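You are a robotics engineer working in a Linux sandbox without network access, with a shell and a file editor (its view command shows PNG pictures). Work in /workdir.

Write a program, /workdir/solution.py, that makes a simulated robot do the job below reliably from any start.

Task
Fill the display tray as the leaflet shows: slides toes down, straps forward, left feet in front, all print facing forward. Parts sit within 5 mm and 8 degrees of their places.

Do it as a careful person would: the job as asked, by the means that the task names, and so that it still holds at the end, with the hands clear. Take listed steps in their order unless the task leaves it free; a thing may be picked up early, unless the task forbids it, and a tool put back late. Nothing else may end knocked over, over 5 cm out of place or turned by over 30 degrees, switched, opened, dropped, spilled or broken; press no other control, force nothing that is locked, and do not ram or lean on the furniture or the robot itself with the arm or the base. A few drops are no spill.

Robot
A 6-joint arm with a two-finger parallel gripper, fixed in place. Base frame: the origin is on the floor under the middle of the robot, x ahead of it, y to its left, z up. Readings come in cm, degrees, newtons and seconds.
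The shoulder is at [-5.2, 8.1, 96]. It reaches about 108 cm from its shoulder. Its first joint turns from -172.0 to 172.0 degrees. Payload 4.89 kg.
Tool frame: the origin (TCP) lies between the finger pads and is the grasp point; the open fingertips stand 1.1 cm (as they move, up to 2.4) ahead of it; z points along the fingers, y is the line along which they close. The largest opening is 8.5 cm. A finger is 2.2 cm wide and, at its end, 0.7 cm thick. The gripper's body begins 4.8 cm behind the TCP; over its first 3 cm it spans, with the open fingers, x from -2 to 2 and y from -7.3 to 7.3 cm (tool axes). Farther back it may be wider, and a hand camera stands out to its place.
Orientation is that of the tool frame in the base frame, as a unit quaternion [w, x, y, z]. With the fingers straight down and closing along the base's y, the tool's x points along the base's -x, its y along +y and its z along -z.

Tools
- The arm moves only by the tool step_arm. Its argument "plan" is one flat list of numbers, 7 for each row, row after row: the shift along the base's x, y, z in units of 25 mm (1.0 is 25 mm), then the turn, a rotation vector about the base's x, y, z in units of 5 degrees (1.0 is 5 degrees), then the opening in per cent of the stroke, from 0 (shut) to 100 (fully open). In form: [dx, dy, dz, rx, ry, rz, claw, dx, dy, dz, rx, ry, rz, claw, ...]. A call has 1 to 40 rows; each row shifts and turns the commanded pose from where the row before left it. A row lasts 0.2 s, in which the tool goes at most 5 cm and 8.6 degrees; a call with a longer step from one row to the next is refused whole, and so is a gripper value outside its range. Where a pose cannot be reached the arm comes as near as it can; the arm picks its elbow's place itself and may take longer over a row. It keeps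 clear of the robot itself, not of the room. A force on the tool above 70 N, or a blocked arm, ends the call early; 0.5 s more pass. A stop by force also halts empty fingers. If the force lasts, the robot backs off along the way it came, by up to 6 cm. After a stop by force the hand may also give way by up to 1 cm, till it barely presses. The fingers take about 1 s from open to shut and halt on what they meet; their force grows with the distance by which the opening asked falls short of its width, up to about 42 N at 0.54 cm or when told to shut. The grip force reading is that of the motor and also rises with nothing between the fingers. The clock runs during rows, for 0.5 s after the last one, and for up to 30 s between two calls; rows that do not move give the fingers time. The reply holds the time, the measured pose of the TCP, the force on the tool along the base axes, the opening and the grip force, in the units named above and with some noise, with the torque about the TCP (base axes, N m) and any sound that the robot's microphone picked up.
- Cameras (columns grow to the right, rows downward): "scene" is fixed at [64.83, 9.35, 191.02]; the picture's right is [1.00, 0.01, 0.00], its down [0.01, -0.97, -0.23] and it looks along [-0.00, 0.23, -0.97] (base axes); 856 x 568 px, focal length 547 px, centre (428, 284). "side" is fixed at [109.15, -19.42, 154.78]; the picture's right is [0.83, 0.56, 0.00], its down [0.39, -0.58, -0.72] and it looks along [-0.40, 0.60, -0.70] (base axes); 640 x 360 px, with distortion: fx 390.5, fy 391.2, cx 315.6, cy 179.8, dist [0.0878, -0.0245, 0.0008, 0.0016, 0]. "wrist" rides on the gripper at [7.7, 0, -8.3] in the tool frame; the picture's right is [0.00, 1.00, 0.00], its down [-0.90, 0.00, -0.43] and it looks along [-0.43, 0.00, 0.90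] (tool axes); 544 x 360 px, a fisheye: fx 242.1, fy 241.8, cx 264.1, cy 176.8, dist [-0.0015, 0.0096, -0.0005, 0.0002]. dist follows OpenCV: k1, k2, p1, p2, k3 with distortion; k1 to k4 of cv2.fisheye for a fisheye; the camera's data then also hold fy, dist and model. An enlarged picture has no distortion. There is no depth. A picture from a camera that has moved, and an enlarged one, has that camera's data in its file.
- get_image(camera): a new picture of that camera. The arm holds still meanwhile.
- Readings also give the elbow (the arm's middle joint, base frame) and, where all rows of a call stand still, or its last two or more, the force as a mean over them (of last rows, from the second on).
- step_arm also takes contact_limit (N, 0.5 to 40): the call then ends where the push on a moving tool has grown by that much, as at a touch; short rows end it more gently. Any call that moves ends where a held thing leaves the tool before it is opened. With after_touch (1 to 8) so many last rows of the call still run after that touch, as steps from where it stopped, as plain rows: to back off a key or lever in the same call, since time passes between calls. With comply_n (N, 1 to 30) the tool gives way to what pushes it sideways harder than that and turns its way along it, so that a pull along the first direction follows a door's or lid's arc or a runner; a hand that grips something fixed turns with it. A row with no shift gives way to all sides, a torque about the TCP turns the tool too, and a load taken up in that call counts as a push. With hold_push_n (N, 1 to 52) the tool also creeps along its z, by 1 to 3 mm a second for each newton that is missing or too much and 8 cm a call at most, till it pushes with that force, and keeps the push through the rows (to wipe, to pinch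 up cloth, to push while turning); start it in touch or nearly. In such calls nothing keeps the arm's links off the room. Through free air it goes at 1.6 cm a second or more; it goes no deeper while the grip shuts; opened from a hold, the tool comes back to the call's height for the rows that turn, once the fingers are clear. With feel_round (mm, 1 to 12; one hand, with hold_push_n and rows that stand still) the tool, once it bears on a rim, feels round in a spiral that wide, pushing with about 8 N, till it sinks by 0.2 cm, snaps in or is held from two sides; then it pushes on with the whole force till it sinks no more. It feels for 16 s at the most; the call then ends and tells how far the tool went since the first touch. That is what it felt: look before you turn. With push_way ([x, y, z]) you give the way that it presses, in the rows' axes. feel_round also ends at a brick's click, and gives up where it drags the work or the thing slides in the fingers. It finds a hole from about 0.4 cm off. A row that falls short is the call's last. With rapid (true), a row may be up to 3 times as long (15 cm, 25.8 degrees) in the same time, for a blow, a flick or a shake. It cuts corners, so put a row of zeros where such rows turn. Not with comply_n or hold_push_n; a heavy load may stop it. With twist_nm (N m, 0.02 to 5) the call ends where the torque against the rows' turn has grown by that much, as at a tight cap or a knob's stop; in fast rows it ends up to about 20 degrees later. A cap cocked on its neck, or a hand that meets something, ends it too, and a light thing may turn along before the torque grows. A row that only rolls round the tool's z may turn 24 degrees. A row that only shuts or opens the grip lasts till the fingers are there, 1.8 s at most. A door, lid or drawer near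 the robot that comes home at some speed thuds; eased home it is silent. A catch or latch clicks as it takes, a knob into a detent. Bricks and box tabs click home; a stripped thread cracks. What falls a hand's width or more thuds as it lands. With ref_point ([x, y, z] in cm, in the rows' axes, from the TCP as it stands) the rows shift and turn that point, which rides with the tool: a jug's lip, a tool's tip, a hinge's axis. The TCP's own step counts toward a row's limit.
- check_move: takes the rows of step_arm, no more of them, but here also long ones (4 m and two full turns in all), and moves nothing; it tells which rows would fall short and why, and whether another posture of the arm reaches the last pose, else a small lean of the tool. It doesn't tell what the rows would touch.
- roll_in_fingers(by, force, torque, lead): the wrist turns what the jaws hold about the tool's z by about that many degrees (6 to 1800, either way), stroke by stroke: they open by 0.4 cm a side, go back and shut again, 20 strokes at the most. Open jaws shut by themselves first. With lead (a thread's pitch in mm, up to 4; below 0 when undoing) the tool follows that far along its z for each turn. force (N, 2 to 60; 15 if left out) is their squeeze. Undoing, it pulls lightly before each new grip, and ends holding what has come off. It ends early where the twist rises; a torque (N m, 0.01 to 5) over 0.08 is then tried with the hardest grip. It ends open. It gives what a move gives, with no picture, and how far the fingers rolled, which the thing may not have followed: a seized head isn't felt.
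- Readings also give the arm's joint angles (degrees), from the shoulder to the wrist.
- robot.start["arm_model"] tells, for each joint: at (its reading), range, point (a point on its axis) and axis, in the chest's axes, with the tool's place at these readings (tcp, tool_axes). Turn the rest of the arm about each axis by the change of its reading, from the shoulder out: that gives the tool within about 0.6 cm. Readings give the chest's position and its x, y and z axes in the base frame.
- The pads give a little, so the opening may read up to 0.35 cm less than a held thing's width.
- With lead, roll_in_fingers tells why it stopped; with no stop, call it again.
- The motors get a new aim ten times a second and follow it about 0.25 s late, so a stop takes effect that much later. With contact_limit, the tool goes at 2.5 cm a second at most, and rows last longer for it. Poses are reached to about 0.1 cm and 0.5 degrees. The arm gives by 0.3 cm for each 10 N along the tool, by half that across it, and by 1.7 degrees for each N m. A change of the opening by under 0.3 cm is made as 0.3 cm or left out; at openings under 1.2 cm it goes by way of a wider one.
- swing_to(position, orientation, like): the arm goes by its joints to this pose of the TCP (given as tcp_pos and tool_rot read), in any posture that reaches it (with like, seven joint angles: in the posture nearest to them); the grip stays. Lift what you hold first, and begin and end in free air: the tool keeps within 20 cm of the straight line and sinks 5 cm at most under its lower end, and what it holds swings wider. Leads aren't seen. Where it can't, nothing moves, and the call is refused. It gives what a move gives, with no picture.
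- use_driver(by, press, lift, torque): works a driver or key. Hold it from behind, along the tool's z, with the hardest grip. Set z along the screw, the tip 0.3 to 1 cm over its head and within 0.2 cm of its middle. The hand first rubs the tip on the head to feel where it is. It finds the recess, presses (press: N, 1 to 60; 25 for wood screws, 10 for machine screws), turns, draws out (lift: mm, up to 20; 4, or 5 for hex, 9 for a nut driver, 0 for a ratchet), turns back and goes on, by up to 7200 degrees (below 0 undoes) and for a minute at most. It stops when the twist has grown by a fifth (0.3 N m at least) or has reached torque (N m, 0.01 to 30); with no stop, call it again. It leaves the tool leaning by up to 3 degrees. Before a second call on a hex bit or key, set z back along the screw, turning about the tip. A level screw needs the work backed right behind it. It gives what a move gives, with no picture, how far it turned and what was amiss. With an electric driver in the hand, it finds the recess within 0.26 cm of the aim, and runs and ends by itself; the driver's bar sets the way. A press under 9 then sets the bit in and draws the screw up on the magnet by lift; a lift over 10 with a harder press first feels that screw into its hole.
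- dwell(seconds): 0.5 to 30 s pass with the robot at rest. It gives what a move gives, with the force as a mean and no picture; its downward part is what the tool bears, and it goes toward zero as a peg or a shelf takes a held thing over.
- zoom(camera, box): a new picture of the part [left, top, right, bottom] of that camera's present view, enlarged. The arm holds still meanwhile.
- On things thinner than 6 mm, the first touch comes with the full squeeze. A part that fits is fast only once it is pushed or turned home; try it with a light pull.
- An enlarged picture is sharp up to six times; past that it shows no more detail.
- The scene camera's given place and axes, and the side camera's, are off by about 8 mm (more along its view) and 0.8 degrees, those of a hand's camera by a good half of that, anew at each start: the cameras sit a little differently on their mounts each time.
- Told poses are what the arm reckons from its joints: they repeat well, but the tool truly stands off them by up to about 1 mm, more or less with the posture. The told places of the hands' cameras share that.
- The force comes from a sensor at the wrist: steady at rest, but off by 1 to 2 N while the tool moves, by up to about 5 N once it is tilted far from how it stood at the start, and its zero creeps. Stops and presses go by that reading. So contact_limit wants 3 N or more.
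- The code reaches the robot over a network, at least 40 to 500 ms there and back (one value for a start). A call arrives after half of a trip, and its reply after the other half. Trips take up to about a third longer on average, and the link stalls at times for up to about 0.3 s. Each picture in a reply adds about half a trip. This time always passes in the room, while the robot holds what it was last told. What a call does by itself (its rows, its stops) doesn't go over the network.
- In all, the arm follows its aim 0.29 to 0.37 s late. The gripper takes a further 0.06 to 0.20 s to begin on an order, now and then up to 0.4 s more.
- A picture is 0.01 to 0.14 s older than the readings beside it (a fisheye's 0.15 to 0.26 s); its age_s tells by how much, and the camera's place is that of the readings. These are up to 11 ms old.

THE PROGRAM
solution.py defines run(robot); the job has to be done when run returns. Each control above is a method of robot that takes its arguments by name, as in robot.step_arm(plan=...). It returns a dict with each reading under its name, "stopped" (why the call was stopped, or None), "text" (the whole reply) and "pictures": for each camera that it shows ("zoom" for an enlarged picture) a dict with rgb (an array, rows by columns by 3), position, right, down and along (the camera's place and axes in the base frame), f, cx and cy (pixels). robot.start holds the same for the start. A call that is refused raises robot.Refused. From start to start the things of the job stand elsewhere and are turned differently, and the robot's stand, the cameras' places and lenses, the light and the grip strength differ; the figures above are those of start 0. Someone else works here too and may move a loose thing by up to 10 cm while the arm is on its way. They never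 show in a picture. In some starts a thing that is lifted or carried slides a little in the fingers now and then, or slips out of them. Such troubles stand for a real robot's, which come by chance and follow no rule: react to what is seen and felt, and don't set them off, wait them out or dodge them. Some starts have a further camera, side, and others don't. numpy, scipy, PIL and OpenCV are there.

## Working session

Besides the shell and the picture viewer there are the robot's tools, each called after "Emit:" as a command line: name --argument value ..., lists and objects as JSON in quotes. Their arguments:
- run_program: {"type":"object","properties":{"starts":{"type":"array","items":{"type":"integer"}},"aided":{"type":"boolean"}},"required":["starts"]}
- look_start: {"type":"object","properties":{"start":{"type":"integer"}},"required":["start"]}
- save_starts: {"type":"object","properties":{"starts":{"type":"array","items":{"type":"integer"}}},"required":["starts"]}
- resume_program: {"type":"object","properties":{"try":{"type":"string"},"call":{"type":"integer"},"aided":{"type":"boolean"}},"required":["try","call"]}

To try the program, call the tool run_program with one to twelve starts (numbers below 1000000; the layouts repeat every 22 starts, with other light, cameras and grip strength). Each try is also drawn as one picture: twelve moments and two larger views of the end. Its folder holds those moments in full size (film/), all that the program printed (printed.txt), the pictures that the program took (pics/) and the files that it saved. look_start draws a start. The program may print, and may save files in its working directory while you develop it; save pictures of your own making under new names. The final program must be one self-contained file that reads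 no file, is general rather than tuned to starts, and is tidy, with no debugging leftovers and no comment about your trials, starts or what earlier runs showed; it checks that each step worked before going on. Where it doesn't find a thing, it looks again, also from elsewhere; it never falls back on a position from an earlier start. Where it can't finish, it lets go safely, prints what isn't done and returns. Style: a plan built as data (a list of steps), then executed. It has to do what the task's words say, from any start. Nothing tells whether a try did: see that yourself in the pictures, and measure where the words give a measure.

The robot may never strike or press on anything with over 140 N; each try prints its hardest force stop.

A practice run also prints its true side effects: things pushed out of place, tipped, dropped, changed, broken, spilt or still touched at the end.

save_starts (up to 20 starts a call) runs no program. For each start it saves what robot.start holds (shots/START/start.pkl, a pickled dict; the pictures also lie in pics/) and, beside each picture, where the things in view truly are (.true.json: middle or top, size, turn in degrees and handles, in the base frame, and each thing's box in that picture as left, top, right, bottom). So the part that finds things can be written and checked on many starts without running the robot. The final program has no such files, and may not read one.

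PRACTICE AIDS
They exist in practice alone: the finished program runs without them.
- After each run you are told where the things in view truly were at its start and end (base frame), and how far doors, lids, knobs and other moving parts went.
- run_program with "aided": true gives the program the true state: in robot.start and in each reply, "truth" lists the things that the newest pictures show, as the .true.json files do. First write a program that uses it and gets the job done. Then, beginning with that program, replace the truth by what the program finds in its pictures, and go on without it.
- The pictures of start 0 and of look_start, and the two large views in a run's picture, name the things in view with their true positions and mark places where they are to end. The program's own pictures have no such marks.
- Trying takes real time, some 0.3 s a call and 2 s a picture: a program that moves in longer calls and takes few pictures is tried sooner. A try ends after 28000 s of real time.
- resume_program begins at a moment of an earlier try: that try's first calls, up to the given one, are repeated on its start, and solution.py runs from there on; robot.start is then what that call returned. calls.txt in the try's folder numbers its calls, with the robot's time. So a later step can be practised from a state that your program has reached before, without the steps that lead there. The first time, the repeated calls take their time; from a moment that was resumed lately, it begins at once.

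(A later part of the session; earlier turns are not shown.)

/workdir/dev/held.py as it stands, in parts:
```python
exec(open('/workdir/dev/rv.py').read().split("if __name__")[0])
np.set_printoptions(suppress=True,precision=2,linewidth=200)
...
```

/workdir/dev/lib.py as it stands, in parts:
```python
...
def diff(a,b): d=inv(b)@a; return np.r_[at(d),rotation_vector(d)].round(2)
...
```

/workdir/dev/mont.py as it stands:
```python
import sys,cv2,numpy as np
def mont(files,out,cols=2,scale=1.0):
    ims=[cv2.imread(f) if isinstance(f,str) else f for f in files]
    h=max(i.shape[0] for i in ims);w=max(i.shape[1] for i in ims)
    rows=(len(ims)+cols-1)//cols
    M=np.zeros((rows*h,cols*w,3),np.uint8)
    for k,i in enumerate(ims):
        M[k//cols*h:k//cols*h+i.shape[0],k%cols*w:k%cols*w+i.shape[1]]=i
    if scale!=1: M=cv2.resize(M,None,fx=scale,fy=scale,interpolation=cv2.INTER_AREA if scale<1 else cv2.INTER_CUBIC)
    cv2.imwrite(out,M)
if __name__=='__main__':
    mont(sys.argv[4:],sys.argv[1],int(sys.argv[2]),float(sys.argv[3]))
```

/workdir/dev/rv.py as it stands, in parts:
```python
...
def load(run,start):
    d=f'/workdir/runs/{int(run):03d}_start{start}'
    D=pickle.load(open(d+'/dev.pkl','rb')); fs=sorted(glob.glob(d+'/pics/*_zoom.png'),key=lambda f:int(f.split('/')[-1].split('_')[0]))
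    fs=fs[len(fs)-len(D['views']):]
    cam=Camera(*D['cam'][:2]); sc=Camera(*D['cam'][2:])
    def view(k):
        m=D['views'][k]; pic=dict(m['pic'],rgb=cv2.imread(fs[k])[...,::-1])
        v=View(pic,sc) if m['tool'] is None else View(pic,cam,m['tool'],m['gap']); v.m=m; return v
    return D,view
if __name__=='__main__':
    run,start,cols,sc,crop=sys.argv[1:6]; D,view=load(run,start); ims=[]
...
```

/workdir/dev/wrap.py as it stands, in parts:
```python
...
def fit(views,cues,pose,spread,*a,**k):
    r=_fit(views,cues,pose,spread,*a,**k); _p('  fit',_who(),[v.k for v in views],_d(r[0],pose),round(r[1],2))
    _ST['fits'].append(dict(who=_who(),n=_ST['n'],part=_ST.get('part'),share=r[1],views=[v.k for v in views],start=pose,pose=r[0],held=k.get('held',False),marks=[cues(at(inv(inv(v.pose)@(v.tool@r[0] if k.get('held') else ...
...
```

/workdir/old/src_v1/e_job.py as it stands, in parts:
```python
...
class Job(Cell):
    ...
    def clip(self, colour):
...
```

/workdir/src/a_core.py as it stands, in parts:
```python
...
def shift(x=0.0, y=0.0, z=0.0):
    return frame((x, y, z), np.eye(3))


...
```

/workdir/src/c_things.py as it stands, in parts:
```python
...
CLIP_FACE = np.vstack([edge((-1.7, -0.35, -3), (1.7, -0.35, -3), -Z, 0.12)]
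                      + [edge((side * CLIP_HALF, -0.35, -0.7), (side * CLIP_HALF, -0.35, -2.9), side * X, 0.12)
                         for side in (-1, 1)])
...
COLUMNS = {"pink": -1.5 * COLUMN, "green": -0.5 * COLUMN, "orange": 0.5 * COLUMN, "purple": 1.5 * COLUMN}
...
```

Emit:
run_program --starts '[143,144,145,146,147,148,149,150,151,154]' --aided true

```text
start 143: the program ran to its end; ended at 1215 s after 506 calls; force stops 0; side effects: none; picture: runs/050_start143/film.png
truly, at the start (base frame, cm): display tray middle [52.3, 56.8, 79.6], turned -46.0 degrees; long divider middle [44.5, 48.5, 79.2], turned -48.0 degrees; short divider middle [75.3, 24.8, 79.2], turned 70.0 degrees; short divider middle [78.6, 23.7, 79.2], turned 70.0 degrees; short divider middle [81.8, 22.5, 79.2], turned 70.0 degrees; pink left-foot toddler slide middle [31.3, 64.4, 76.4], turned -44.0 degrees; pink right-foot toddler slide middle [78.6, 40.5, 76.4], turned 134.0 degrees; pink size clip middle [37.7, 45.1, 77.1], turned -42.0 degrees; green left-foot toddler slide middle [56.3, 33.8, 76.4], turned -46.0 degrees; green right-foot toddler slide middle [42.5, 83.6, 76.4], turned -71.0 degrees; green size clip middle [29.4, 52.4, 77.1], turned -42.0 degrees; orange left-foot toddler slide middle [31.1, 92.1, 76.4], turned 145.0 degrees; orange right-foot toddler slide middle [71.9, 47.6, 76.4], turned -51.0 degrees; orange size clip middle [41.8, 41.4, 77.1], turned -42.0 degrees; purple left-foot toddler slide middle [62.9, 27.3, 76.4], turned 145.0 degrees; purple right-foot toddler slide middle [23.2, 70.2, 76.4], turned -50.0 degrees
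truly, at the end (base frame, cm): display tray middle [53.1, 57.7, 79.6], turned -47.0 degrees; long divider middle [52.9, 57.5, 79.1], turned -47.0 degrees; short divider middle [48.2, 62.4, 79.1], turned 43.0 degrees; short divider middle [52.9, 57.5, 79.1], turned 43.0 degrees; short divider middle [57.5, 52.6, 79.1], turned 43.0 degrees; pink left-foot toddler slide middle [44.0, 63.2, 81.9], turned 133.0 degrees; pink right-foot toddler slide middle [48.1, 66.9, 81.9], turned 133.0 degrees; pink size clip middle [41.8, 61.0, 83.0], turned -47.0 degrees; green left-foot toddler slide middle [48.7, 58.2, 81.9], turned 133.0 degrees; green right-foot toddler slide middle [52.8, 61.9, 81.9], turned 133.0 degrees; green size clip middle [46.6, 56.0, 83.0], turned -47.0 degrees; orange left-foot toddler slide middle [53.3, 53.4, 81.9], turned 133.0 degrees; orange right-foot toddler slide middle [57.4, 57.0, 81.9], turned 133.0 degrees; orange size clip middle [51.1, 51.2, 83.0], turned -47.0 degrees; purple left-foot toddler slide middle [58.0, 48.3, 81.9], turned 133.0 degrees; purple right-foot toddler slide middle [62.2, 52.0, 81.9], turned 133.0 degrees
The tray is filled.

start 144: the program ran to its end; ended at 1206 s after 492 calls; force stops 0; side effects: none; picture: runs/050_start144/film.png
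truly, at the start (base frame, cm): display tray middle [44.4, 64.8, 79.6], turned -44.0 degrees; long divider middle [37.5, 56.9, 79.2], turned -43.0 degrees; short divider middle [69.0, 34.1, 79.2], turned 43.0 degrees; short divider middle [71.4, 31.5, 79.2], turned 43.0 degrees; short divider middle [73.8, 28.9, 79.2], turned 43.0 degrees; pink left-foot toddler slide middle [22.3, 71.0, 76.4], turned -42.0 degrees; pink right-foot toddler slide middle [72.9, 47.8, 76.4], turned 135.0 degrees; pink size clip middle [31.6, 52.6, 77.1], turned -47.0 degrees; green left-foot toddler slide middle [50.0, 43.1, 76.4], turned -44.0 degrees; green right-foot toddler slide middle [28.6, 90.2, 76.4], turned -40.0 degrees; green size clip middle [24.1, 60.6, 77.1], turned -47.0 degrees; orange left-foot toddler slide middle [17.2, 95.5, 76.4], turned 119.0 degrees; orange right-foot toddler slide middle [63.9, 55.9, 76.4], turned -53.0 degrees; orange size clip middle [35.3, 48.5, 77.1], turned -47.0 degrees; purple left-foot toddler slide middle [56.6, 36.0, 76.4], turned 130.0 degrees; purple right-foot toddler slide middle [16.1, 76.7, 76.4], turned -42.0 degrees
truly, at the end (base frame, cm): display tray middle [44.7, 65.0, 79.6], turned -44.0 degrees; long divider middle [44.4, 64.8, 79.1], turned -44.0 degrees; short divider middle [39.6, 69.5, 79.1], turned 46.0 degrees; short divider middle [44.4, 64.8, 79.1], turned 46.0 degrees; short divider middle [49.4, 60.1, 79.1], turned 47.0 degrees; pink left-foot toddler slide middle [35.3, 70.0, 81.9], turned 136.0 degrees; pink right-foot toddler slide middle [39.3, 73.8, 81.9], turned 136.0 degrees; pink size clip middle [33.2, 67.7, 83.0], turned -44.0 degrees; green left-foot toddler slide middle [40.2, 65.3, 81.9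], turned 136.0 degrees; green right-foot toddler slide middle [44.2, 69.0, 81.8], turned 136.0 degrees; green size clip middle [38.1, 63.1, 83.0], turned -44.0 degrees; orange left-foot toddler slide middle [45.0, 60.7, 81.9], turned 136.0 degrees; orange right-foot toddler slide middle [49.0, 64.5, 81.9], turned 136.0 degrees; orange size clip middle [43.0, 58.4, 83.0], turned -44.0 degrees; purple left-foot toddler slide middle [50.1, 55.9, 81.9], turned 136.0 degrees; purple right-foot toddler slide middle [54.0, 59.7, 81.9], turned 136.0 degrees
The tray is filled.

start 145: the program ran to its end; ended at 1414 s after 577 calls; force stops 0; side effects: none; picture: runs/050_start145/film.png
truly, at the start (base frame, cm): display tray middle [56.4, 57.1, 79.6], turned -48.0 degrees; long divider middle [47.3, 48.5, 79.2], turned -32.0 degrees; short divider middle [74.7, 21.8, 79.2], turned 40.0 degrees; short divider middle [77.0, 19.2, 79.2], turned 40.0 degrees; short divider middle [79.3, 16.5, 79.2], turned 40.0 degrees; pink left-foot toddler slide middle [32.5, 60.5, 76.4], turned -49.0 degrees; pink right-foot toddler slide middle [85.6, 38.8, 76.4], turned 124.0 degrees; pink size clip middle [41.4, 41.8, 77.1], turned -50.0 degrees; green left-foot toddler slide middle [61.6, 33.1, 76.4], turned -56.0 degrees; green right-foot toddler slide middle [40.1, 77.0, 76.4], turned -45.0 degrees; green size clip middle [34.4, 50.3, 77.1], turned -50.0 degrees; orange left-foot toddler slide middle [33.7, 85.8, 76.4], turned 144.0 degrees; orange right-foot toddler slide middle [73.4, 46.1, 76.4], turned -41.0 degrees; orange size clip middle [44.9, 37.6, 77.1], turned -50.0 degrees; purple left-foot toddler slide middle [66.5, 24.9, 76.4], turned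 136.0 degrees; purple right-foot toddler slide middle [26.7, 66.4, 76.4], turned -47.0 degrees
truly, at the end (base frame, cm): display tray middle [56.9, 57.7, 79.6], turned -48.0 degrees; long divider middle [56.7, 57.5, 79.1], turned -48.0 degrees; short divider middle [52.2, 62.6, 79.1], turned 42.0 degrees; short divider middle [56.7, 57.5, 79.1], turned 42.0 degrees; short divider middle [61.2, 52.4, 79.1], turned 42.0 degrees; pink left-foot toddler slide middle [48.1, 63.3, 81.9], turned 132.0 degrees; pink right-foot toddler slide middle [52.1, 67.1, 81.9], turned 131.0 degrees; pink size clip middle [45.8, 61.3, 83.0], turned -48.0 degrees; green left-foot toddler slide middle [52.5, 58.4, 81.9], turned 132.0 degrees; green right-foot toddler slide middle [56.7, 62.0, 81.9], turned 132.0 degrees; green size clip middle [50.3, 56.2, 83.0], turned -48.0 degrees; orange left-foot toddler slide middle [56.9, 53.2, 82.0], turned 132.0 degrees; orange right-foot toddler slide middle [61.2, 56.9, 81.9], turned 131.0 degrees; orange size clip middle [54.7, 51.3, 83.0], turned -48.0 degrees; purple left-foot toddler slide middle [61.5, 48.2, 81.9], turned 132.0 degrees; purple right-foot toddler slide middle [65.7, 51.8, 81.9], turned 132.0 degrees
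The tray is filled.

start 146: the program ran to its end; ended at 1184 s after 522 calls; force stops 0; side effects: none; picture: runs/050_start146/film.png
truly, at the start (base frame, cm): display tray middle [58.2, 64.6, 79.6], turned -45.0 degrees; long divider middle [49.6, 55.3, 79.2], turned -36.0 degrees; short divider middle [85.2, 34.4, 79.2], turned 18.0 degrees; short divider middle [86.3, 31.1, 79.2], turned 18.0 degrees; short divider middle [87.4, 27.8, 79.2], turned 18.0 degrees; pink left-foot toddler slide middle [33.0, 69.3, 76.4], turned -43.0 degrees; pink right-foot toddler slide middle [81.3, 47.2, 76.4], turned 135.0 degrees; pink size clip middle [42.0, 49.7, 77.1], turned -46.0 degrees; green left-foot toddler slide middle [60.9, 38.5, 76.4], turned -54.0 degrees; green right-foot toddler slide middle [44.5, 91.7, 76.4], turned -55.0 degrees; green size clip middle [34.5, 57.7, 77.1], turned -46.0 degrees; orange left-foot toddler slide middle [31.2, 93.1, 76.4], turned 143.0 degrees; orange right-foot toddler slide middle [75.9, 52.6, 76.4], turned -44.0 degrees; orange size clip middle [45.8, 45.7, 77.1], turned -46.0 degrees; purple left-foot toddler slide middle [66.8, 31.4, 76.4], turned 139.0 degrees; purple right-foot toddler slide middle [25.3, 73.6, 76.4], turned -49.0 degrees
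truly, at the end (base frame, cm): display tray middle [56.9, 62.9, 79.6], turned -45.0 degrees; long divider middle [56.7, 62.7, 79.1], turned -45.0 degrees; short divider middle [51.9, 67.5, 79.1], turned 45.0 degrees; short divider middle [56.6, 62.7, 79.1], turned 45.0 degrees; short divider middle [61.5, 57.9, 79.1], turned 45.0 degrees; pink left-foot toddler slide middle [47.6, 68.1, 81.9], turned 135.0 degrees; pink right-foot toddler slide middle [51.7, 71.9, 81.9], turned 135.0 degrees; pink size clip middle [45.5, 65.9, 83.0], turned -45.0 degrees; green left-foot toddler slide middle [52.5, 63.3, 81.9], turned 135.0 degrees; green right-foot toddler slide middle [56.4, 67.2, 81.9], turned 135.0 degrees; green size clip middle [50.3, 61.1, 83.0], turned -45.0 degrees; orange left-foot toddler slide middle [57.2, 58.6, 81.9], turned 135.0 degrees; orange right-foot toddler slide middle [61.3, 62.2, 81.9], turned 135.0 degrees; orange size clip middle [55.1, 56.3, 83.0], turned -45.0 degrees; purple left-foot toddler slide middle [62.0, 53.7, 81.9], turned 135.0 degrees; purple right-foot toddler slide middle [66.0, 57.5, 81.9], turned 135.0 degrees
The tray is filled.

start 147: the program ran to its end; ended at 1427 s after 645 calls; force stops 0; side effects: none; picture: runs/050_start147/film.png
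truly, at the start (base frame, cm): display tray middle [65.1, 62.0, 79.6], turned -44.0 degrees; long divider middle [55.0, 56.2, 79.2], turned -39.0 degrees; short divider middle [84.1, 30.5, 79.2], turned 33.0 degrees; short divider middle [86.0, 27.6, 79.2], turned 33.0 degrees; short divider middle [87.9, 24.7, 79.2], turned 33.0 degrees; pink left-foot toddler slide middle [40.0, 67.5, 76.4], turned -42.0 degrees; pink right-foot toddler slide middle [89.9, 47.6, 76.4], turned 125.0 degrees; pink size clip middle [48.3, 47.9, 77.1], turned -45.0 degrees; green left-foot toddler slide middle [69.2, 39.8, 76.4], turned -48.0 degrees; green right-foot toddler slide middle [45.7, 85.9, 76.4], turned -36.0 degrees; green size clip middle [40.5, 55.6, 77.1], turned -45.0 degrees; orange left-foot toddler slide middle [28.5, 83.4, 76.4], turned 149.0 degrees; orange right-foot toddler slide middle [81.3, 51.6, 76.4], turned -43.0 degrees; orange size clip middle [52.3, 44.1, 77.1], turned -45.0 degrees; purple left-foot toddler slide middle [73.4, 31.9, 76.4], turned 134.0 degrees; purple right-foot toddler slide middle [33.0, 71.9, 76.4], turned -45.0 degrees
truly, at the end (base frame, cm): display tray middle [60.9, 59.4, 79.6], turned -45.0 degrees; long divider middle [60.7, 59.1, 79.1], turned -45.0 degrees; short divider middle [55.9, 63.9, 79.1], turned 45.0 degrees; short divider middle [60.7, 59.1, 79.1], turned 45.0 degrees; short divider middle [65.6, 54.3, 79.1], turned 45.0 degrees; pink left-foot toddler slide middle [51.8, 64.4, 81.9], turned 136.0 degrees; pink right-foot toddler slide middle [55.7, 68.3, 81.9], turned 135.0 degrees; pink size clip middle [49.5, 62.3, 83.0], turned -45.0 degrees; green left-foot toddler slide middle [56.5, 59.7, 81.9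], turned 135.0 degrees; green right-foot toddler slide middle [60.3, 63.7, 81.9], turned 135.0 degrees; green size clip middle [54.3, 57.5, 83.0], turned -45.0 degrees; orange left-foot toddler slide middle [61.2, 55.0, 81.9], turned 135.0 degrees; orange right-foot toddler slide middle [65.2, 58.9, 81.9], turned 135.0 degrees; orange size clip middle [59.2, 52.8, 83.0], turned -45.0 degrees; purple left-foot toddler slide middle [66.0, 50.3, 81.9], turned 135.0 degrees; purple right-foot toddler slide middle [70.0, 54.1, 81.9], turned 135.0 degrees
The tray is filled.

start 148: the program ran to its end; ended at 1217 s after 537 calls; force stops 0; side effects: none; picture: runs/050_start148/film.png
truly, at the start (base frame, cm): display tray middle [54.8, 52.8, 79.6], turned -48.0 degrees; long divider middle [43.5, 44.3, 79.2], turned -49.0 degrees; short divider middle [72.1, 16.4, 79.2], turned 45.0 degrees; short divider middle [74.5, 13.9, 79.2], turned 45.0 degrees; short divider middle [77.0, 11.4, 79.2], turned 45.0 degrees; pink left-foot toddler slide middle [28.2, 55.9, 76.4], turned -44.0 degrees; pink right-foot toddler slide middle [80.2, 32.2, 76.4], turned 117.0 degrees; pink size clip middle [38.6, 38.5, 77.1], turned -46.0 degrees; green left-foot toddler slide middle [56.8, 26.1, 76.4], turned -45.0 degrees; green right-foot toddler slide middle [47.0, 84.2, 76.4], turned -14.0 degrees; green size clip middle [31.0, 46.5, 77.1], turned -46.0 degrees; orange left-foot toddler slide middle [16.2, 74.3, 76.4], turned 132.0 degrees; orange right-foot toddler slide middle [73.5, 43.4, 76.4], turned -39.0 degrees; orange size clip middle [42.4, 34.5, 77.1], turned -46.0 degrees; purple left-foot toddler slide middle [65.1, 19.6, 76.4], turned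 135.0 degrees; purple right-foot toddler slide middle [23.8, 64.0, 76.4], turned -37.0 degrees
truly, at the end (base frame, cm): display tray middle [55.6, 53.2, 79.6], turned -48.0 degrees; long divider middle [55.4, 52.9, 79.1], turned -48.0 degrees; short divider middle [50.9, 58.0, 79.1], turned 42.0 degrees; short divider middle [55.4, 52.9, 79.1], turned 41.0 degrees; short divider middle [59.9, 47.8, 79.1], turned 41.0 degrees; pink left-foot toddler slide middle [46.9, 58.7, 81.9], turned 132.0 degrees; pink right-foot toddler slide middle [50.8, 62.5, 81.9], turned 132.0 degrees; pink size clip middle [44.5, 56.7, 83.0], turned -48.0 degrees; green left-foot toddler slide middle [51.2, 53.8, 81.9], turned 132.0 degrees; green right-foot toddler slide middle [55.5, 57.3, 81.9], turned 132.0 degrees; green size clip middle [48.9, 51.7, 83.0], turned -48.0 degrees; orange left-foot toddler slide middle [55.7, 48.6, 81.9], turned 132.0 degrees; orange right-foot toddler slide middle [59.8, 52.4, 81.9], turned 131.0 degrees; orange size clip middle [53.4, 46.7, 83.0], turned -48.0 degrees; purple left-foot toddler slide middle [60.3, 43.6, 81.9], turned 131.0 degrees; purple right-foot toddler slide middle [64.3, 47.3, 81.9], turned 131.0 degrees
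The tray is filled.

start 149: the program ran to its end; ended at 1211 s after 508 calls; force stops 0; side effects: none; picture: runs/050_start149/film.png
truly, at the start (base frame, cm): display tray middle [41.9, 63.8, 79.6], turned -41.0 degrees; long divider middle [32.9, 52.5, 79.2], turned -42.0 degrees; short divider middle [68.1, 29.5, 79.2], turned 37.0 degrees; short divider middle [70.2, 26.8, 79.2], turned 37.0 degrees; short divider middle [72.3, 24.0, 79.2], turned 37.0 degrees; pink left-foot toddler slide middle [17.4, 65.9, 76.4], turned -45.0 degrees; pink right-foot toddler slide middle [71.7, 47.1, 76.4], turned 134.0 degrees; pink size clip middle [28.4, 46.5, 77.1], turned -43.0 degrees; green left-foot toddler slide middle [48.3, 39.0, 76.4], turned -45.0 degrees; green right-foot toddler slide middle [29.5, 93.4, 76.4], turned -52.0 degrees; green size clip middle [20.4, 54.1, 77.1], turned -43.0 degrees; orange left-foot toddler slide middle [11.9, 90.1, 76.4], turned 149.0 degrees; orange right-foot toddler slide middle [62.0, 53.3, 76.4], turned -59.0 degrees; orange size clip middle [32.5, 42.8, 77.1], turned -43.0 degrees; purple left-foot toddler slide middle [59.3, 34.9, 76.4], turned 126.0 degrees; purple right-foot toddler slide middle [11.6, 73.0, 76.4], turned -50.0 degrees
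truly, at the end (base frame, cm): display tray middle [42.5, 64.2, 79.6], turned -41.0 degrees; long divider middle [42.3, 63.9, 79.1], turned -41.0 degrees; short divider middle [37.2, 68.4, 79.1], turned 49.0 degrees; short divider middle [42.3, 63.9, 79.1], turned 49.0 degrees; short divider middle [47.5, 59.5, 79.1], turned 49.0 degrees; pink left-foot toddler slide middle [32.9, 68.7, 81.9], turned 139.0 degrees; pink right-foot toddler slide middle [36.6, 72.8, 81.9], turned 139.0 degrees; pink size clip middle [31.0, 66.3, 83.0], turned -41.0 degrees; green left-foot toddler slide middle [38.0, 64.2, 81.9], turned 139.0 degrees; green right-foot toddler slide middle [41.7, 68.4, 81.9], turned 139.0 degrees; green size clip middle [36.1, 61.8, 83.0], turned -41.0 degrees; orange left-foot toddler slide middle [42.9, 59.8, 81.9], turned 141.0 degrees; orange right-foot toddler slide middle [46.8, 64.0, 81.9], turned 139.0 degrees; orange size clip middle [41.1, 57.5, 83.0], turned -41.0 degrees; purple left-foot toddler slide middle [48.3, 55.2, 81.9], turned 141.0 degrees; purple right-foot toddler slide middle [52.1, 59.3, 81.9], turned 139.0 degrees
The tray is filled.

start 150: the program ran to its end; ended at 1120 s after 482 calls; force stops 0; side effects: none; picture: runs/050_start150/film.png
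truly, at the start (base frame, cm): display tray middle [50.8, 57.2, 79.6], turned -44.0 degrees; long divider middle [39.5, 46.7, 79.2], turned -51.0 degrees; short divider middle [71.1, 22.1, 79.2], turned 69.0 degrees; short divider middle [74.4, 20.8, 79.2], turned 69.0 degrees; short divider middle [77.7, 19.6, 79.2], turned 69.0 degrees; pink left-foot toddler slide middle [27.2, 62.4, 76.4], turned -43.0 degrees; pink right-foot toddler slide middle [75.8, 41.6, 76.4], turned 136.0 degrees; pink size clip middle [34.0, 41.8, 77.1], turned -48.0 degrees; green left-foot toddler slide middle [54.3, 32.7, 76.4], turned -35.0 degrees; green right-foot toddler slide middle [37.3, 81.2, 76.4], turned -49.0 degrees; green size clip middle [26.6, 50.0, 77.1], turned -48.0 degrees; orange left-foot toddler slide middle [24.9, 88.0, 76.4], turned 133.0 degrees; orange right-foot toddler slide middle [69.4, 48.1, 76.4], turned -44.0 degrees; orange size clip middle [37.7, 37.7, 77.1], turned -48.0 degrees; purple left-foot toddler slide middle [62.6, 27.9, 76.4], turned 137.0 degrees; purple right-foot toddler slide middle [21.1, 68.6, 76.4], turned -47.0 degrees
truly, at the end (base frame, cm): display tray middle [51.2, 57.6, 79.6], turned -44.0 degrees; long divider middle [50.9, 57.5, 79.1], turned -44.0 degrees; short divider middle [46.1, 62.2, 79.1], turned 46.0 degrees; short divider middle [50.9, 57.4, 79.1], turned 46.0 degrees; short divider middle [55.7, 52.7, 79.1], turned 45.0 degrees; pink left-foot toddler slide middle [41.8, 62.7, 81.9], turned 136.0 degrees; pink right-foot toddler slide middle [45.6, 66.7, 81.8], turned 136.0 degrees; pink size clip middle [39.8, 60.4, 83.0], turned -44.0 degrees; green left-foot toddler slide middle [46.6, 58.1, 81.9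], turned 136.0 degrees; green right-foot toddler slide middle [50.7, 61.8, 81.9], turned 136.0 degrees; green size clip middle [26.6, 50.0, 77.1], turned -48.0 degrees; orange left-foot toddler slide middle [51.5, 53.3, 81.9], turned 136.0 degrees; orange right-foot toddler slide middle [55.5, 57.1, 81.9], turned 136.0 degrees; orange size clip middle [37.7, 37.7, 77.1], turned -48.0 degrees; purple left-foot toddler slide middle [56.4, 48.5, 81.9], turned 136.0 degrees; purple right-foot toddler slide middle [60.5, 52.3, 81.9], turned 136.0 degrees
Stopped (pink clip: the fingers met something on their way to it). Not done: size clips, header, star, look over the tray, put right what has shifted.

start 151: the program ran to its end; ended at 1255 s after 520 calls; force stops 0; side effects: none; picture: runs/050_start151/film.png
truly, at the start (base frame, cm): display tray middle [52.0, 60.1, 79.6], turned -46.0 degrees; long divider middle [45.0, 49.6, 79.2], turned -36.0 degrees; short divider middle [75.0, 26.3, 79.2], turned 36.0 degrees; short divider middle [77.1, 23.5, 79.2], turned 36.0 degrees; short divider middle [79.2, 20.7, 79.2], turned 36.0 degrees; pink left-foot toddler slide middle [31.3, 68.1, 76.4], turned -43.0 degrees; pink right-foot toddler slide middle [77.1, 41.7, 76.4], turned 131.0 degrees; pink size clip middle [37.8, 44.2, 77.1], turned -42.0 degrees; green left-foot toddler slide middle [58.0, 35.3, 76.4], turned -49.0 degrees; green right-foot toddler slide middle [45.0, 86.3, 76.4], turned -55.0 degrees; green size clip middle [29.6, 51.6, 77.1], turned -42.0 degrees; orange left-foot toddler slide middle [16.4, 80.0, 76.4], turned 119.0 degrees; orange right-foot toddler slide middle [69.6, 48.0, 76.4], turned -56.0 degrees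; orange size clip middle [41.9, 40.6, 77.1], turned -42.0 degrees; purple left-foot toddler slide middle [64.3, 29.0, 76.4], turned 139.0 degrees; purple right-foot toddler slide middle [22.0, 70.5, 76.4], turned -47.0 degrees
truly, at the end (base frame, cm): display tray middle [52.6, 60.7, 79.6], turned -47.0 degrees; long divider middle [52.4, 60.5, 79.1], turned -47.0 degrees; short divider middle [47.7, 65.5, 79.1], turned 42.0 degrees; short divider middle [52.4, 60.5, 79.1], turned 43.0 degrees; short divider middle [57.0, 55.5, 79.1], turned 42.0 degrees; pink left-foot toddler slide middle [43.6, 66.2, 81.9], turned 133.0 degrees; pink right-foot toddler slide middle [47.6, 70.0, 81.9], turned 133.0 degrees; pink size clip middle [41.3, 64.2, 83.0], turned -47.0 degrees; green left-foot toddler slide middle [48.2, 61.2, 81.9], turned 133.0 degrees; green right-foot toddler slide middle [52.3, 65.0, 81.9], turned 133.0 degrees; green size clip middle [46.0, 59.1, 83.0], turned -47.0 degrees; orange left-foot toddler slide middle [52.8, 56.1, 81.9], turned 132.0 degrees; orange right-foot toddler slide middle [56.7, 60.1, 81.9], turned 131.0 degrees; orange size clip middle [50.5, 54.2, 83.0], turned -47.0 degrees; purple left-foot toddler slide middle [57.3, 51.3, 81.9], turned 132.0 degrees; purple right-foot toddler slide middle [61.5, 55.0, 81.9], turned 133.0 degrees
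The tray is filled.

start 154: the program ran to its end; ended at 1288 s after 532 calls; force stops 0; side effects: none; picture: runs/050_start154/film.png
truly, at the start (base frame, cm): display tray middle [60.0, 50.9, 79.6], turned -43.0 degrees; long divider middle [50.2, 44.6, 79.2], turned -38.0 degrees; short divider middle [83.5, 18.4, 79.2], turned 31.0 degrees; short divider middle [85.3, 15.4, 79.2], turned 31.0 degrees; short divider middle [87.1, 12.4, 79.2], turned 31.0 degrees; pink left-foot toddler slide middle [36.2, 56.3, 76.4], turned -45.0 degrees; pink right-foot toddler slide middle [91.7, 37.2, 76.4], turned 102.0 degrees; pink size clip middle [45.0, 38.9, 77.1], turned -45.0 degrees; green left-foot toddler slide middle [65.6, 27.9, 76.4], turned -46.0 degrees; green right-foot toddler slide middle [47.6, 83.7, 76.4], turned -33.0 degrees; green size clip middle [37.3, 46.7, 77.1], turned -45.0 degrees; orange left-foot toddler slide middle [32.2, 85.0, 76.4], turned 142.0 degrees; orange right-foot toddler slide middle [77.4, 40.1, 76.4], turned -50.0 degrees; orange size clip middle [48.9, 34.9, 77.1], turned -45.0 degrees; purple left-foot toddler slide middle [76.1, 25.2, 76.4], turned 134.0 degrees; purple right-foot toddler slide middle [30.3, 63.4, 76.4], turned -50.0 degrees
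truly, at the end (base frame, cm): display tray middle [60.4, 51.3, 79.6], turned -43.0 degrees; long divider middle [60.3, 51.0, 79.1], turned -43.0 degrees; short divider middle [55.2, 55.6, 79.1], turned 47.0 degrees; short divider middle [60.2, 51.0, 79.1], turned 47.0 degrees; short divider middle [65.2, 46.4, 79.1], turned 47.0 degrees; pink left-foot toddler slide middle [51.1, 56.1, 81.9], turned 137.0 degrees; pink right-foot toddler slide middle [55.0, 60.0, 81.9], turned 137.0 degrees; pink size clip middle [49.0, 53.8, 83.0], turned -43.0 degrees; green left-foot toddler slide middle [55.9, 51.5, 81.9], turned 137.0 degrees; green right-foot toddler slide middle [59.8, 55.5, 81.9], turned 137.0 degrees; green size clip middle [54.0, 49.2, 83.0], turned -43.0 degrees; orange left-foot toddler slide middle [60.8, 47.0, 81.9], turned 137.0 degrees; orange right-foot toddler slide middle [64.9, 50.7, 81.9], turned 137.0 degrees; orange size clip middle [58.9, 44.6, 83.0], turned -43.0 degrees; purple left-foot toddler slide middle [65.9, 42.2, 81.9], turned 137.0 degrees; purple right-foot toddler slide middle [69.8, 46.1, 81.9], turned 137.0 degrees
The tray is filled.
```

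```bash
cd /workdir; awk '/STEP pink clip/{p=1} p' runs/050_start150/log.txt | grep -v "fit track\|scan inspect" | cut -c1-180 | head -42; for r in runs/050_start*; do echo "== $r $(grep FINAL $r/log.txt | cut -d' ' -f4-)"; grep -E "STEP|TROUBLE|\]   hunt| mend$|STOP row.*held|lower feed.*left [1-9]|judge.*False|sits.*False" $r/log.txt | grep -v "not in the fingers" | sed -E 's/^\[[0-9]+ [0-9]+s\] +//; s/lower feed<[a-z]+ left ([0-9.]+).*/c\1/; s/STOP row.*/DROP/; s/(hunt).*/\1/; s/TROUBLE \(.(.*).,\).*/!\1/; s/STEP (.)[a-z]* ?(.)?[a-z]* ?(.)?.*/|\1\2\3/; s/sits.*False err (\[[^]]*\]).*/notsit\1/' | tr '\n' ' ' | sed -E 's/(\|[a-z]+ )+(\|[a-z]+ )/\2/g' | cut -c1-400; echo; done
```

```text
[367 889s] STEP pink clip
[371 900s]   scan examine<find pink [(0.8, [34.2, 42.0], -48)]
[371 900s]   fit examine<find [108, 109] [ 0.07 -0.12  0.    0.    0.    0.42] 0.87
[373 906s]   fit take<advance [110] [-0.04 -0.15  0.    0.    0.    0.12] 0.89
[374 910s]   lower take<advance left 0.07 off [-0.01 -0.02 -0.07 -0.09 -0.21 -0.02] F [0.2  0.82 0.44] w 2.43
[376 913s]   grip seize<seize 0.0 -> 0.7
[379 918s]    held pink size cl centre err [-0.02  0.03  0.03] tilt err 0
[380 918s]    held pink size cl centre err [-0.02  0.03  0.03] tilt err 0
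[380 918s]   fit align<feed [111] [-0.   -0.04 -0.07  0.   -1.55  0.41] 0.82
[385 926s]   lower feed<put left 0.03 off [-0.01 -0.03 -0.03 -0.04 -0.27  0.13] F [-0.05  0.61  0.11] w 0.7
[386 928s]   grip let_go<put 1.3 -> 1.31
[389 934s]    truth display tray [ 51.2  57.6  79.6 -44.    0. ] from [ 51.   57.4  79.6 -44.    0. ]
[389 934s]   fit measure<judge [113] [ 0.17  0.    1.08 -0.   -0.51  0.  ] 0.45
[389 934s]   sits advance<_ipart pink clip False err [ 0.17  0.    1.08 -0.   -0.51  0.  ] true [-10.17  -6.06   9.  ] (0, 0)
[391 938s]   load approach<push_back -0.69 w 0.35
[392 941s]    STOP row  touch [0.1, 0.9, 0.4] w 0.32
[393 943s] TROUBLE ('the fingers met something on their way to it',) approach<push_back
[394 945s]   grip note_loss<recover 1.8 -> 1.82
[399 954s]   fit measure<judge [115] [ 0.17  0.    1.08 -0.   -0.66  0.  ] 0.48
[399 954s]   sits advance<_ipart pink clip False err [ 0.17  0.    1.08 -0.   -0.66  0.  ] true [-10.16  -6.02   9.  ] (0, 0)
[401 958s]   load approach<push_back -0.67 w 0.26
[403 963s]   lower push_back<mend left -0.10 off [ 0.06 -0.03  0.09  0.3   0.04 -0.49] F [0.04 0.71 0.54] w 0.26
[404 965s]   push_back mend<advance mend
[406 967s]   fit measure<judge [116] [ 0.16  0.    1.04 -0.   -0.38  0.  ] 0.69
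[406 967s]   sits advance<_ipart pink clip False err [ 0.16  0.    1.04 -0.   -0.38  0.  ] true [-10.19  -6.02   9.  ] (0, 0)
[408 971s]   load approach<push_back -0.83 w 0.29
[409 974s]    STOP row  touch [0.2, 1.1, 0.6] w 0.29
[410 976s] TROUBLE ('the fingers met something on their way to it',) approach<push_back
[411 978s]   grip note_loss<recover 1.8 -> 1.79
[416 987s]   fit measure<judge [118] [ 0.15  0.    1.13 -0.   -0.72  0.  ] 0.41
[416 987s]   sits advance<_ipart pink clip False err [ 0.15  0.    1.13  0.   -0.72  0.  ] true [-10.14  -5.99   9.  ] (0, 0)
[418 991s]   load approach<push_back -1.09 w 0.26
[419 994s]    STOP row  touch [0.4, 1.2, 0.7] w 0.26
[420 996s] TROUBLE ('the fingers met something on their way to it',) approach<push_back
[421 998s]   grip note_loss<recover 1.8 -> 1.73
[426 1007s]   fit measure<judge [120] [-0.36 -0.    1.11  0.    0.26 -0.  ] 0.36
[426 1007s]   sits advance<_ipart pink clip False err [-0.36 -0.    1.11  0.    0.26 -0.  ] true [-10.16  -6.06   9.  ] (0, 0)
[428 1011s]   load approach<push_back -0.94 w 0.35
[429 1014s]    STOP row  touch [0.3, 0.7, 0.9] w 0.35
[430 1016s] TROUBLE ('the fingers met something on their way to it',) approach<push_back
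[431 1018s]   grip note_loss<recover 1.9 -> 1.82
[436 1027s]   fit measure<judge [122] [ 0.08  0.    1.06  0.   -0.54  0.  ] 0.52
== runs/050_start143 -0.0+0.2/90 +0.1+0.2/90 +0.0+0.2/90 +0.1+0.2/90 -0.1+0.3/90 +0.0+0.2/90 +0.0+0.3/90 +0.2+0.3/90
|h c2.07 |s 

== runs/050_start144 -0.0+0.2/90 +0.2+0.1/90 -0.1+0.2/90 +0.3+0.1/91 -0.2+0.2/90 +0.0+0.2/90 +0.0+0.3/90 +0.2+0.2/90
|h c2.12 |s 

== runs/050_start145 +0.1+0.3/90 +0.0+0.3/90 -0.1+0.3/90 +0.1+0.3/90 -0.1+0.1/85 +0.1+0.2/90 -0.1+0.2/90 +0.1+0.1/90
|grs !it has moved |prs DROP !the arm did not get through (stopped in row 25: the held thing left the tool; the commanded pose is now the measured one) hunt |oc notsit[-0.05  0.    0.71 -0.    1.09  0.  ] push_back mend<advance mend |h c2.59 |s 

== runs/050_start146 -0.1+0.2/90 +0.2+0.2/90 +0.0+0.3/90 +0.0+0.2/90 -0.1+0.3/90 +0.2+0.2/90 -0.1+0.2/90 +0.1+0.2/90
|ors !it has moved |h c2.26 |s 

== runs/050_start147 +0.2+0.2/90 +0.2+0.2/90 +0.1+0.2/90 -0.1+0.2/90 -0.1+0.2/90 -0.0+0.2/90 -0.2+0.3/90 -0.0+0.2/90
|ld c4.61 |prs !it has moved |ors DROP hunt |h c2.32 c5.19 c2.21 c5.18 c2.19 |s 

== runs/050_start148 +0.3+0.3/90 +0.1+0.2/90 +0.0+0.2/90 +0.3+0.2/90 +0.1+0.1/91 +0.0+0.1/90 +0.1+0.2/90 +0.0+0.1/90
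|msd c6.56 |prs !it has moved |h c2.09 |s 

== runs/050_start149 +0.0+0.2/90 +0.1+0.2/90 +0.0+0.2/90 +0.0+0.2/90 -0.2+0.1/90 -0.0+0.2/90 +0.1+0.1/90 +0.3+0.1/90
|h c2.12 |s 

== runs/050_start150 -0.1+0.2/90 -0.1+0.2/91 -0.3+0.3/90 +0.1+0.2/91 -0.2+0.2/90 +0.0+0.2/90 -0.1+0.2/90 +0.2+0.2/90
|pc notsit[ 0.17  0.    1.08 -0.   -0.51  0.  ] !the fingers met something on their way to it notsit[ 0.17  0.    1.08 -0.   -0.66  0.  ] push_back mend<advance mend notsit[ 0.16  0.    1.04 -0.   -0.38  0.  ] !the fingers met something on their way to it notsit[ 0.15  0.    1.13  0.   -0.72  0.  ] !the fingers met something on their way to it notsit[-0.36 -0.    1.11  0.    0.26 -0.  ] !the finge

== runs/050_start151 +0.0+0.3/90 -0.0+0.2/90 +0.0+0.2/90 +0.1+0.2/90 +0.1+0.1/90 -0.2+0.1/90 -0.1+0.1/90 +0.0+0.2/90
|h c2.11 |s 

== runs/050_start154 +0.1+0.3/90 +0.3+0.2/90 -0.0+0.2/90 +0.1+0.2/90 -0.2+0.2/90 +0.3+0.2/90 +0.0+0.2/90 +0.2+0.1/90
|h c2.16 |s 
```

```bash
cd /workdir; python3 dev/rv.py 50 150 3 1.0 0 113 113p 116 ; cp v/a.png v/b.png; grep -A14 "STEP orange clip" runs/050_start145/log.txt >/dev/null; awk '/STEP orange clip/{p=1} /STEP purple clip/{p=0} p' runs/050_start145/log.txt | grep -v "fit track\|scan inspect" | cut -c1-180 | tail -14; grep "sits.*orange left" runs/050_start145/log.txt | cut -c1-200
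```

```text
[489 1227s]    truth display tray [ 56.8  57.6  79.6 -49.    0. ] from [ 56.6  57.4  79.6 -49.    0. ]
[489 1227s]    truth pink left-foot [ 48.   63.3  81.9 131.   90. ] from [ 47.8  63.   81.9 132.   91. ]
[489 1227s]    truth orange left-fo [ 56.4  52.9  81.9 131.   88. ] from [ 56.2  52.7  81.9 131.   88. ]
[489 1227s]    truth purple right-f [ 65.5  51.7  81.9 131.   90. ] from [ 65.3  51.4  81.9 132.   90. ]
[489 1227s]   fit measure<judge [148] [-0.05  0.    0.71 -0.    1.09  0.  ] 1.0
[489 1227s]   sits advance<_ipart orange clip False err [-0.05  0.    0.71 -0.    1.09  0.  ] true [ 3.43 -6.01  9.7 ] (-1, 3)
[491 1231s]   load approach<push_back 0.24 w 0.3
[493 1237s]   lower push_back<mend left -0.01 off [ 0.01 -0.07  0.01 -0.3   0.    0.13] F [-0.04  1.29 -0.22] w 0.3
[494 1239s]   push_back mend<advance mend
[496 1241s]    truth orange left-fo [ 56.7  53.1  82.  131.   85. ] from [ 56.4  52.9  81.9 131.   88. ]
[496 1241s]    truth orange size cl [ 54.5  51.1  83.  -49.    0. ] from [ 54.5  51.1  83.7 -49.    3. ]
[496 1241s]    truth purple left-fo [ 61.3  48.1  81.9 131.   90. ] from [ 61.1  47.9  81.8 131.   92. ]
[496 1241s]   fit measure<judge [149] [-0.06  0.    0.02 -0.    0.02  0.  ] 1.0
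[496 1241s]   sits advance<_ipart orange clip True err [-0.06  0.    0.02 -0.    0.02  0.  ] true [ 3.42 -6.01  9.  ] (-1, 0)
[426 1094s]   sits advance<_ipart orange left slide True err [ 0.15 -0.13  0.17  0.03 -0.07 -0.08] true [ 3.25 -3.47  7.9 ] (179, 88)
```

View /workdir/v/b.png

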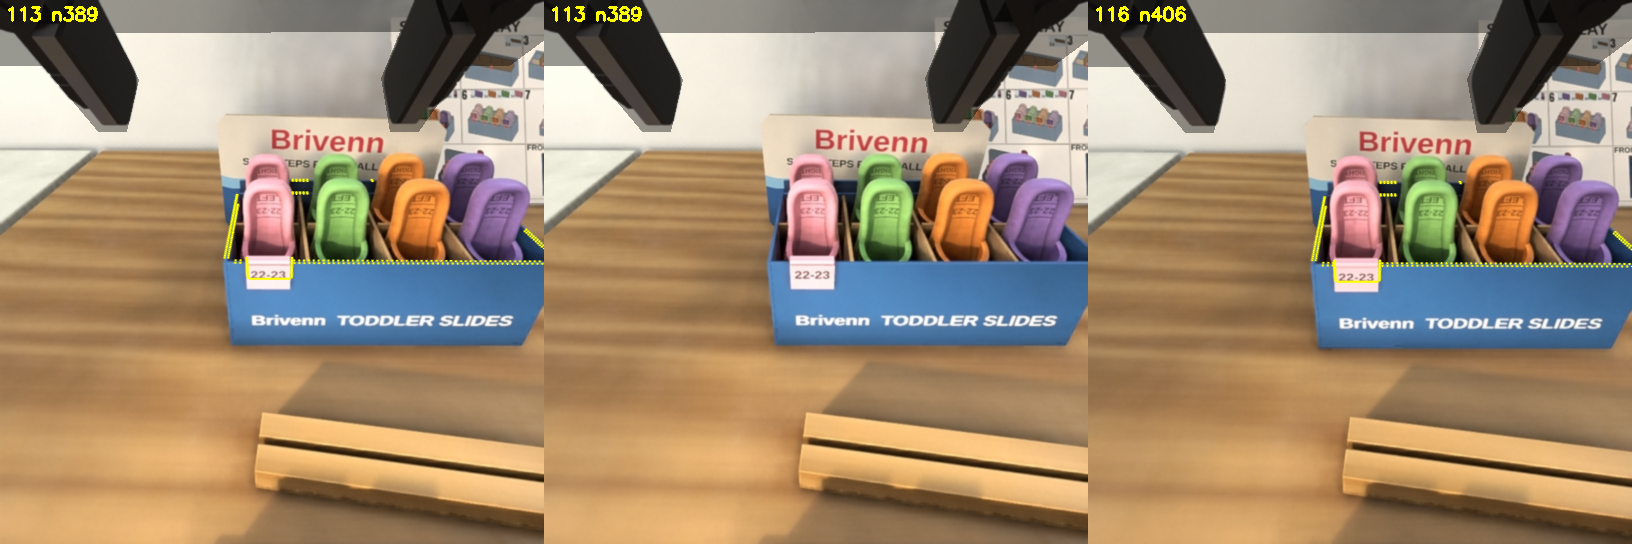

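```bash
cd /workdir; cat > /tmp/t.py <<'P'
exec(open('/workdir/dev/rv.py').read().split("if __name__")[0])
np.set_printoptions(suppress=True,precision=2,linewidth=200)
R=[]
INV=CLIP_FACE*np.r_[np.ones(6),-np.ones(3)]
for d in sorted(glob.glob('/workdir/runs/0[45][068]_start*')):
    run,st=d.split('/')[-1].split('_start')
    if not __import__('os').path.exists(d+'/dev.pkl') or run=='040': continue
    D,view=load(run,st)
    for f in D['fits']:
        if f['who'].startswith('measure') and f['marks'][0][0][0] in COLUMNS and len(f['marks'][0][0][1])==len(CLIP_FACE):
            col=f['marks'][0][0][0]; V=[view(k) for k in f['views']]
            p,s=fit(V,lambda e:[('blue',INV)],f['start'],(0.7,0,0.7,0,4,0),(1.4,0.8,0.5,0.3,0.2,0.12))
            T=[t for t in V[-1].m['truth'] or [] if 'clip' in t['name'] and col in t['name']]
            tz=T[0]['centre'][2]-83 if T else np.nan
            o=diff(f['pose'],f['start']); n=diff(p,f['start'])
            R.append((int(st),len(V),list(COLUMNS).index(col),tz,o[0],o[2],o[4],f['share'],n[0],n[2],n[4],s))
R=np.array(R); np.save('/tmp/clip.npy',R)
for nv in (1,2):
  for c in range(4):
    r=R[(R[:,1]==nv)&(R[:,2]==c)&~(abs(R[:,3])>.1)]
    print(nv,c,len(r),'old max',abs(r[:,4:7]).max(0),'min share',r[:,7].min().round(2),'new max',abs(r[:,8:11]).max(0),'share',r[:,11].min().round(2),np.median(r[:,11]).round(2))
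print(R[abs(R[:,3])>.1])
P
python3 /tmp/t.py
```

```text
1 0 32 old max [0.36 1.13 1.56] min share 0.36 new max [0.19 0.33 1.49] share 0.72 0.72
1 1 22 old max [0.17 0.23 1.07] min share 1.0 new max [0.17 0.25 0.99] share 0.72 0.72
1 2 22 old max [0.09 0.25 1.09] min share 0.72 new max [0.22 0.32 1.25] share 0.72 0.72
1 3 22 old max [0.18 0.17 0.82] min share 0.83 new max [0.16 0.25 0.87] share 0.7 0.72
2 0 21 old max [0.21 0.19 0.89] min share 0.45 new max [0.28 0.36 0.79] share 0.35 0.36
2 1 21 old max [0.18 0.11 0.76] min share 0.51 new max [0.24 0.34 1.01] share 0.35 0.36
2 2 21 old max [0.14 0.12 1.23] min share 0.36 new max [0.34 0.35 0.86] share 0.36 0.36
2 3 21 old max [0.22 0.19 1.4 ] min share 0.38 new max [0.25 0.26 0.76] share 0.35 0.37
[[117.     2.     2.    -5.9    0.05   0.4   -0.3    0.57  -0.53   0.     0.13   0.05]
 [140.     2.     0.    -5.9    0.22  -0.1    2.4    0.53  -0.27   0.     0.03   0.02]
 [141.     2.     2.    -5.9    0.47   0.02  -0.11   0.67   0.23   0.    -0.12   0.02]
 [142.     2.     2.    -5.9    0.1    0.     0.8    0.64   0.11  -0.54   0.66   0.21]
 [138.     2.     1.    -5.9    0.16   0.19  -0.99   0.52  -0.    -0.    -0.     0.  ]
 [145.     1.     2.     0.7   -0.05   0.71   1.09   1.    -0.18   0.47   1.73   0.72]]
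```

```bash
cd /workdir; python3 - <<'P'
s=open('/tmp/t.py').read()
s=s.replace("(1.4,0.8,0.5,0.3,0.2,0.12))","(1.4,0.8,0.5)); p,s=fit(V,lambda e:[('hues',INV)],p,(0.3,0,0.3,0,2,0),(0.4,0.3,0.2,0.12))")
s=s.replace("if f['who'].startswith('measure') and","if f['who'].startswith('measure') and (len(f['views'])==1 or f['part']=='star') and")
s=s.replace("            R.append(","""            if len(V)==1 and col!='purple':
                nx=list(COLUMNS)[list(COLUMNS).index(col)+1]; st2=f['start']@shift(6.8)
                q,s1=fit(V,lambda e:[('blue',INV)],st2,(0.7,0,0.7,0,4,0),(1.4,0.8,0.5)); q,s2=fit(V,lambda e:[('hues',INV)],q,(0.3,0,0.3,0,2,0),(0.4,0.3,0.2,0.12)); A.append((s1,s2))
            R.append(""").replace("R=[]","R=[]; A=[]")+"\nprint('absent',np.sort(A,0)[-6:].T)"
open('/tmp/t.py','w').write(s)
P
python3 /tmp/t.py
```

```text
1 0 32 old max [0.36 1.13 1.56] min share 0.36 new max [0.1  0.23 0.54] share 0.72 1.0
1 1 22 old max [0.17 0.23 1.07] min share 1.0 new max [0.16 0.15 0.56] share 1.0 1.0
1 2 22 old max [0.09 0.25 1.09] min share 0.72 new max [0.12 0.17 0.63] share 0.72 1.0
1 3 22 old max [0.18 0.17 0.82] min share 0.83 new max [0.17 0.18 0.52] share 0.97 1.0
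2 0 21 old max [0.21 0.19 0.89] min share 0.45 new max [0.22 0.22 0.41] share 0.51 0.71
2 1 21 old max [0.18 0.11 0.76] min share 0.51 new max [0.17 0.2  0.5 ] share 0.45 0.67
2 2 21 old max [0.14 0.12 1.23] min share 0.36 new max [0.17 0.21 0.58] share 0.45 0.62
2 3 21 old max [0.22 0.19 1.4 ] min share 0.38 new max [0.18 0.23 0.47] share 0.52 0.72
[[145.     1.     2.     0.7   -0.05   0.71   1.09   1.    -0.07   0.57   1.3    0.95]]
absent [[0.   0.   0.   0.   0.   0.  ]
 [0.   0.   0.02 0.02 0.02 0.05]]
```

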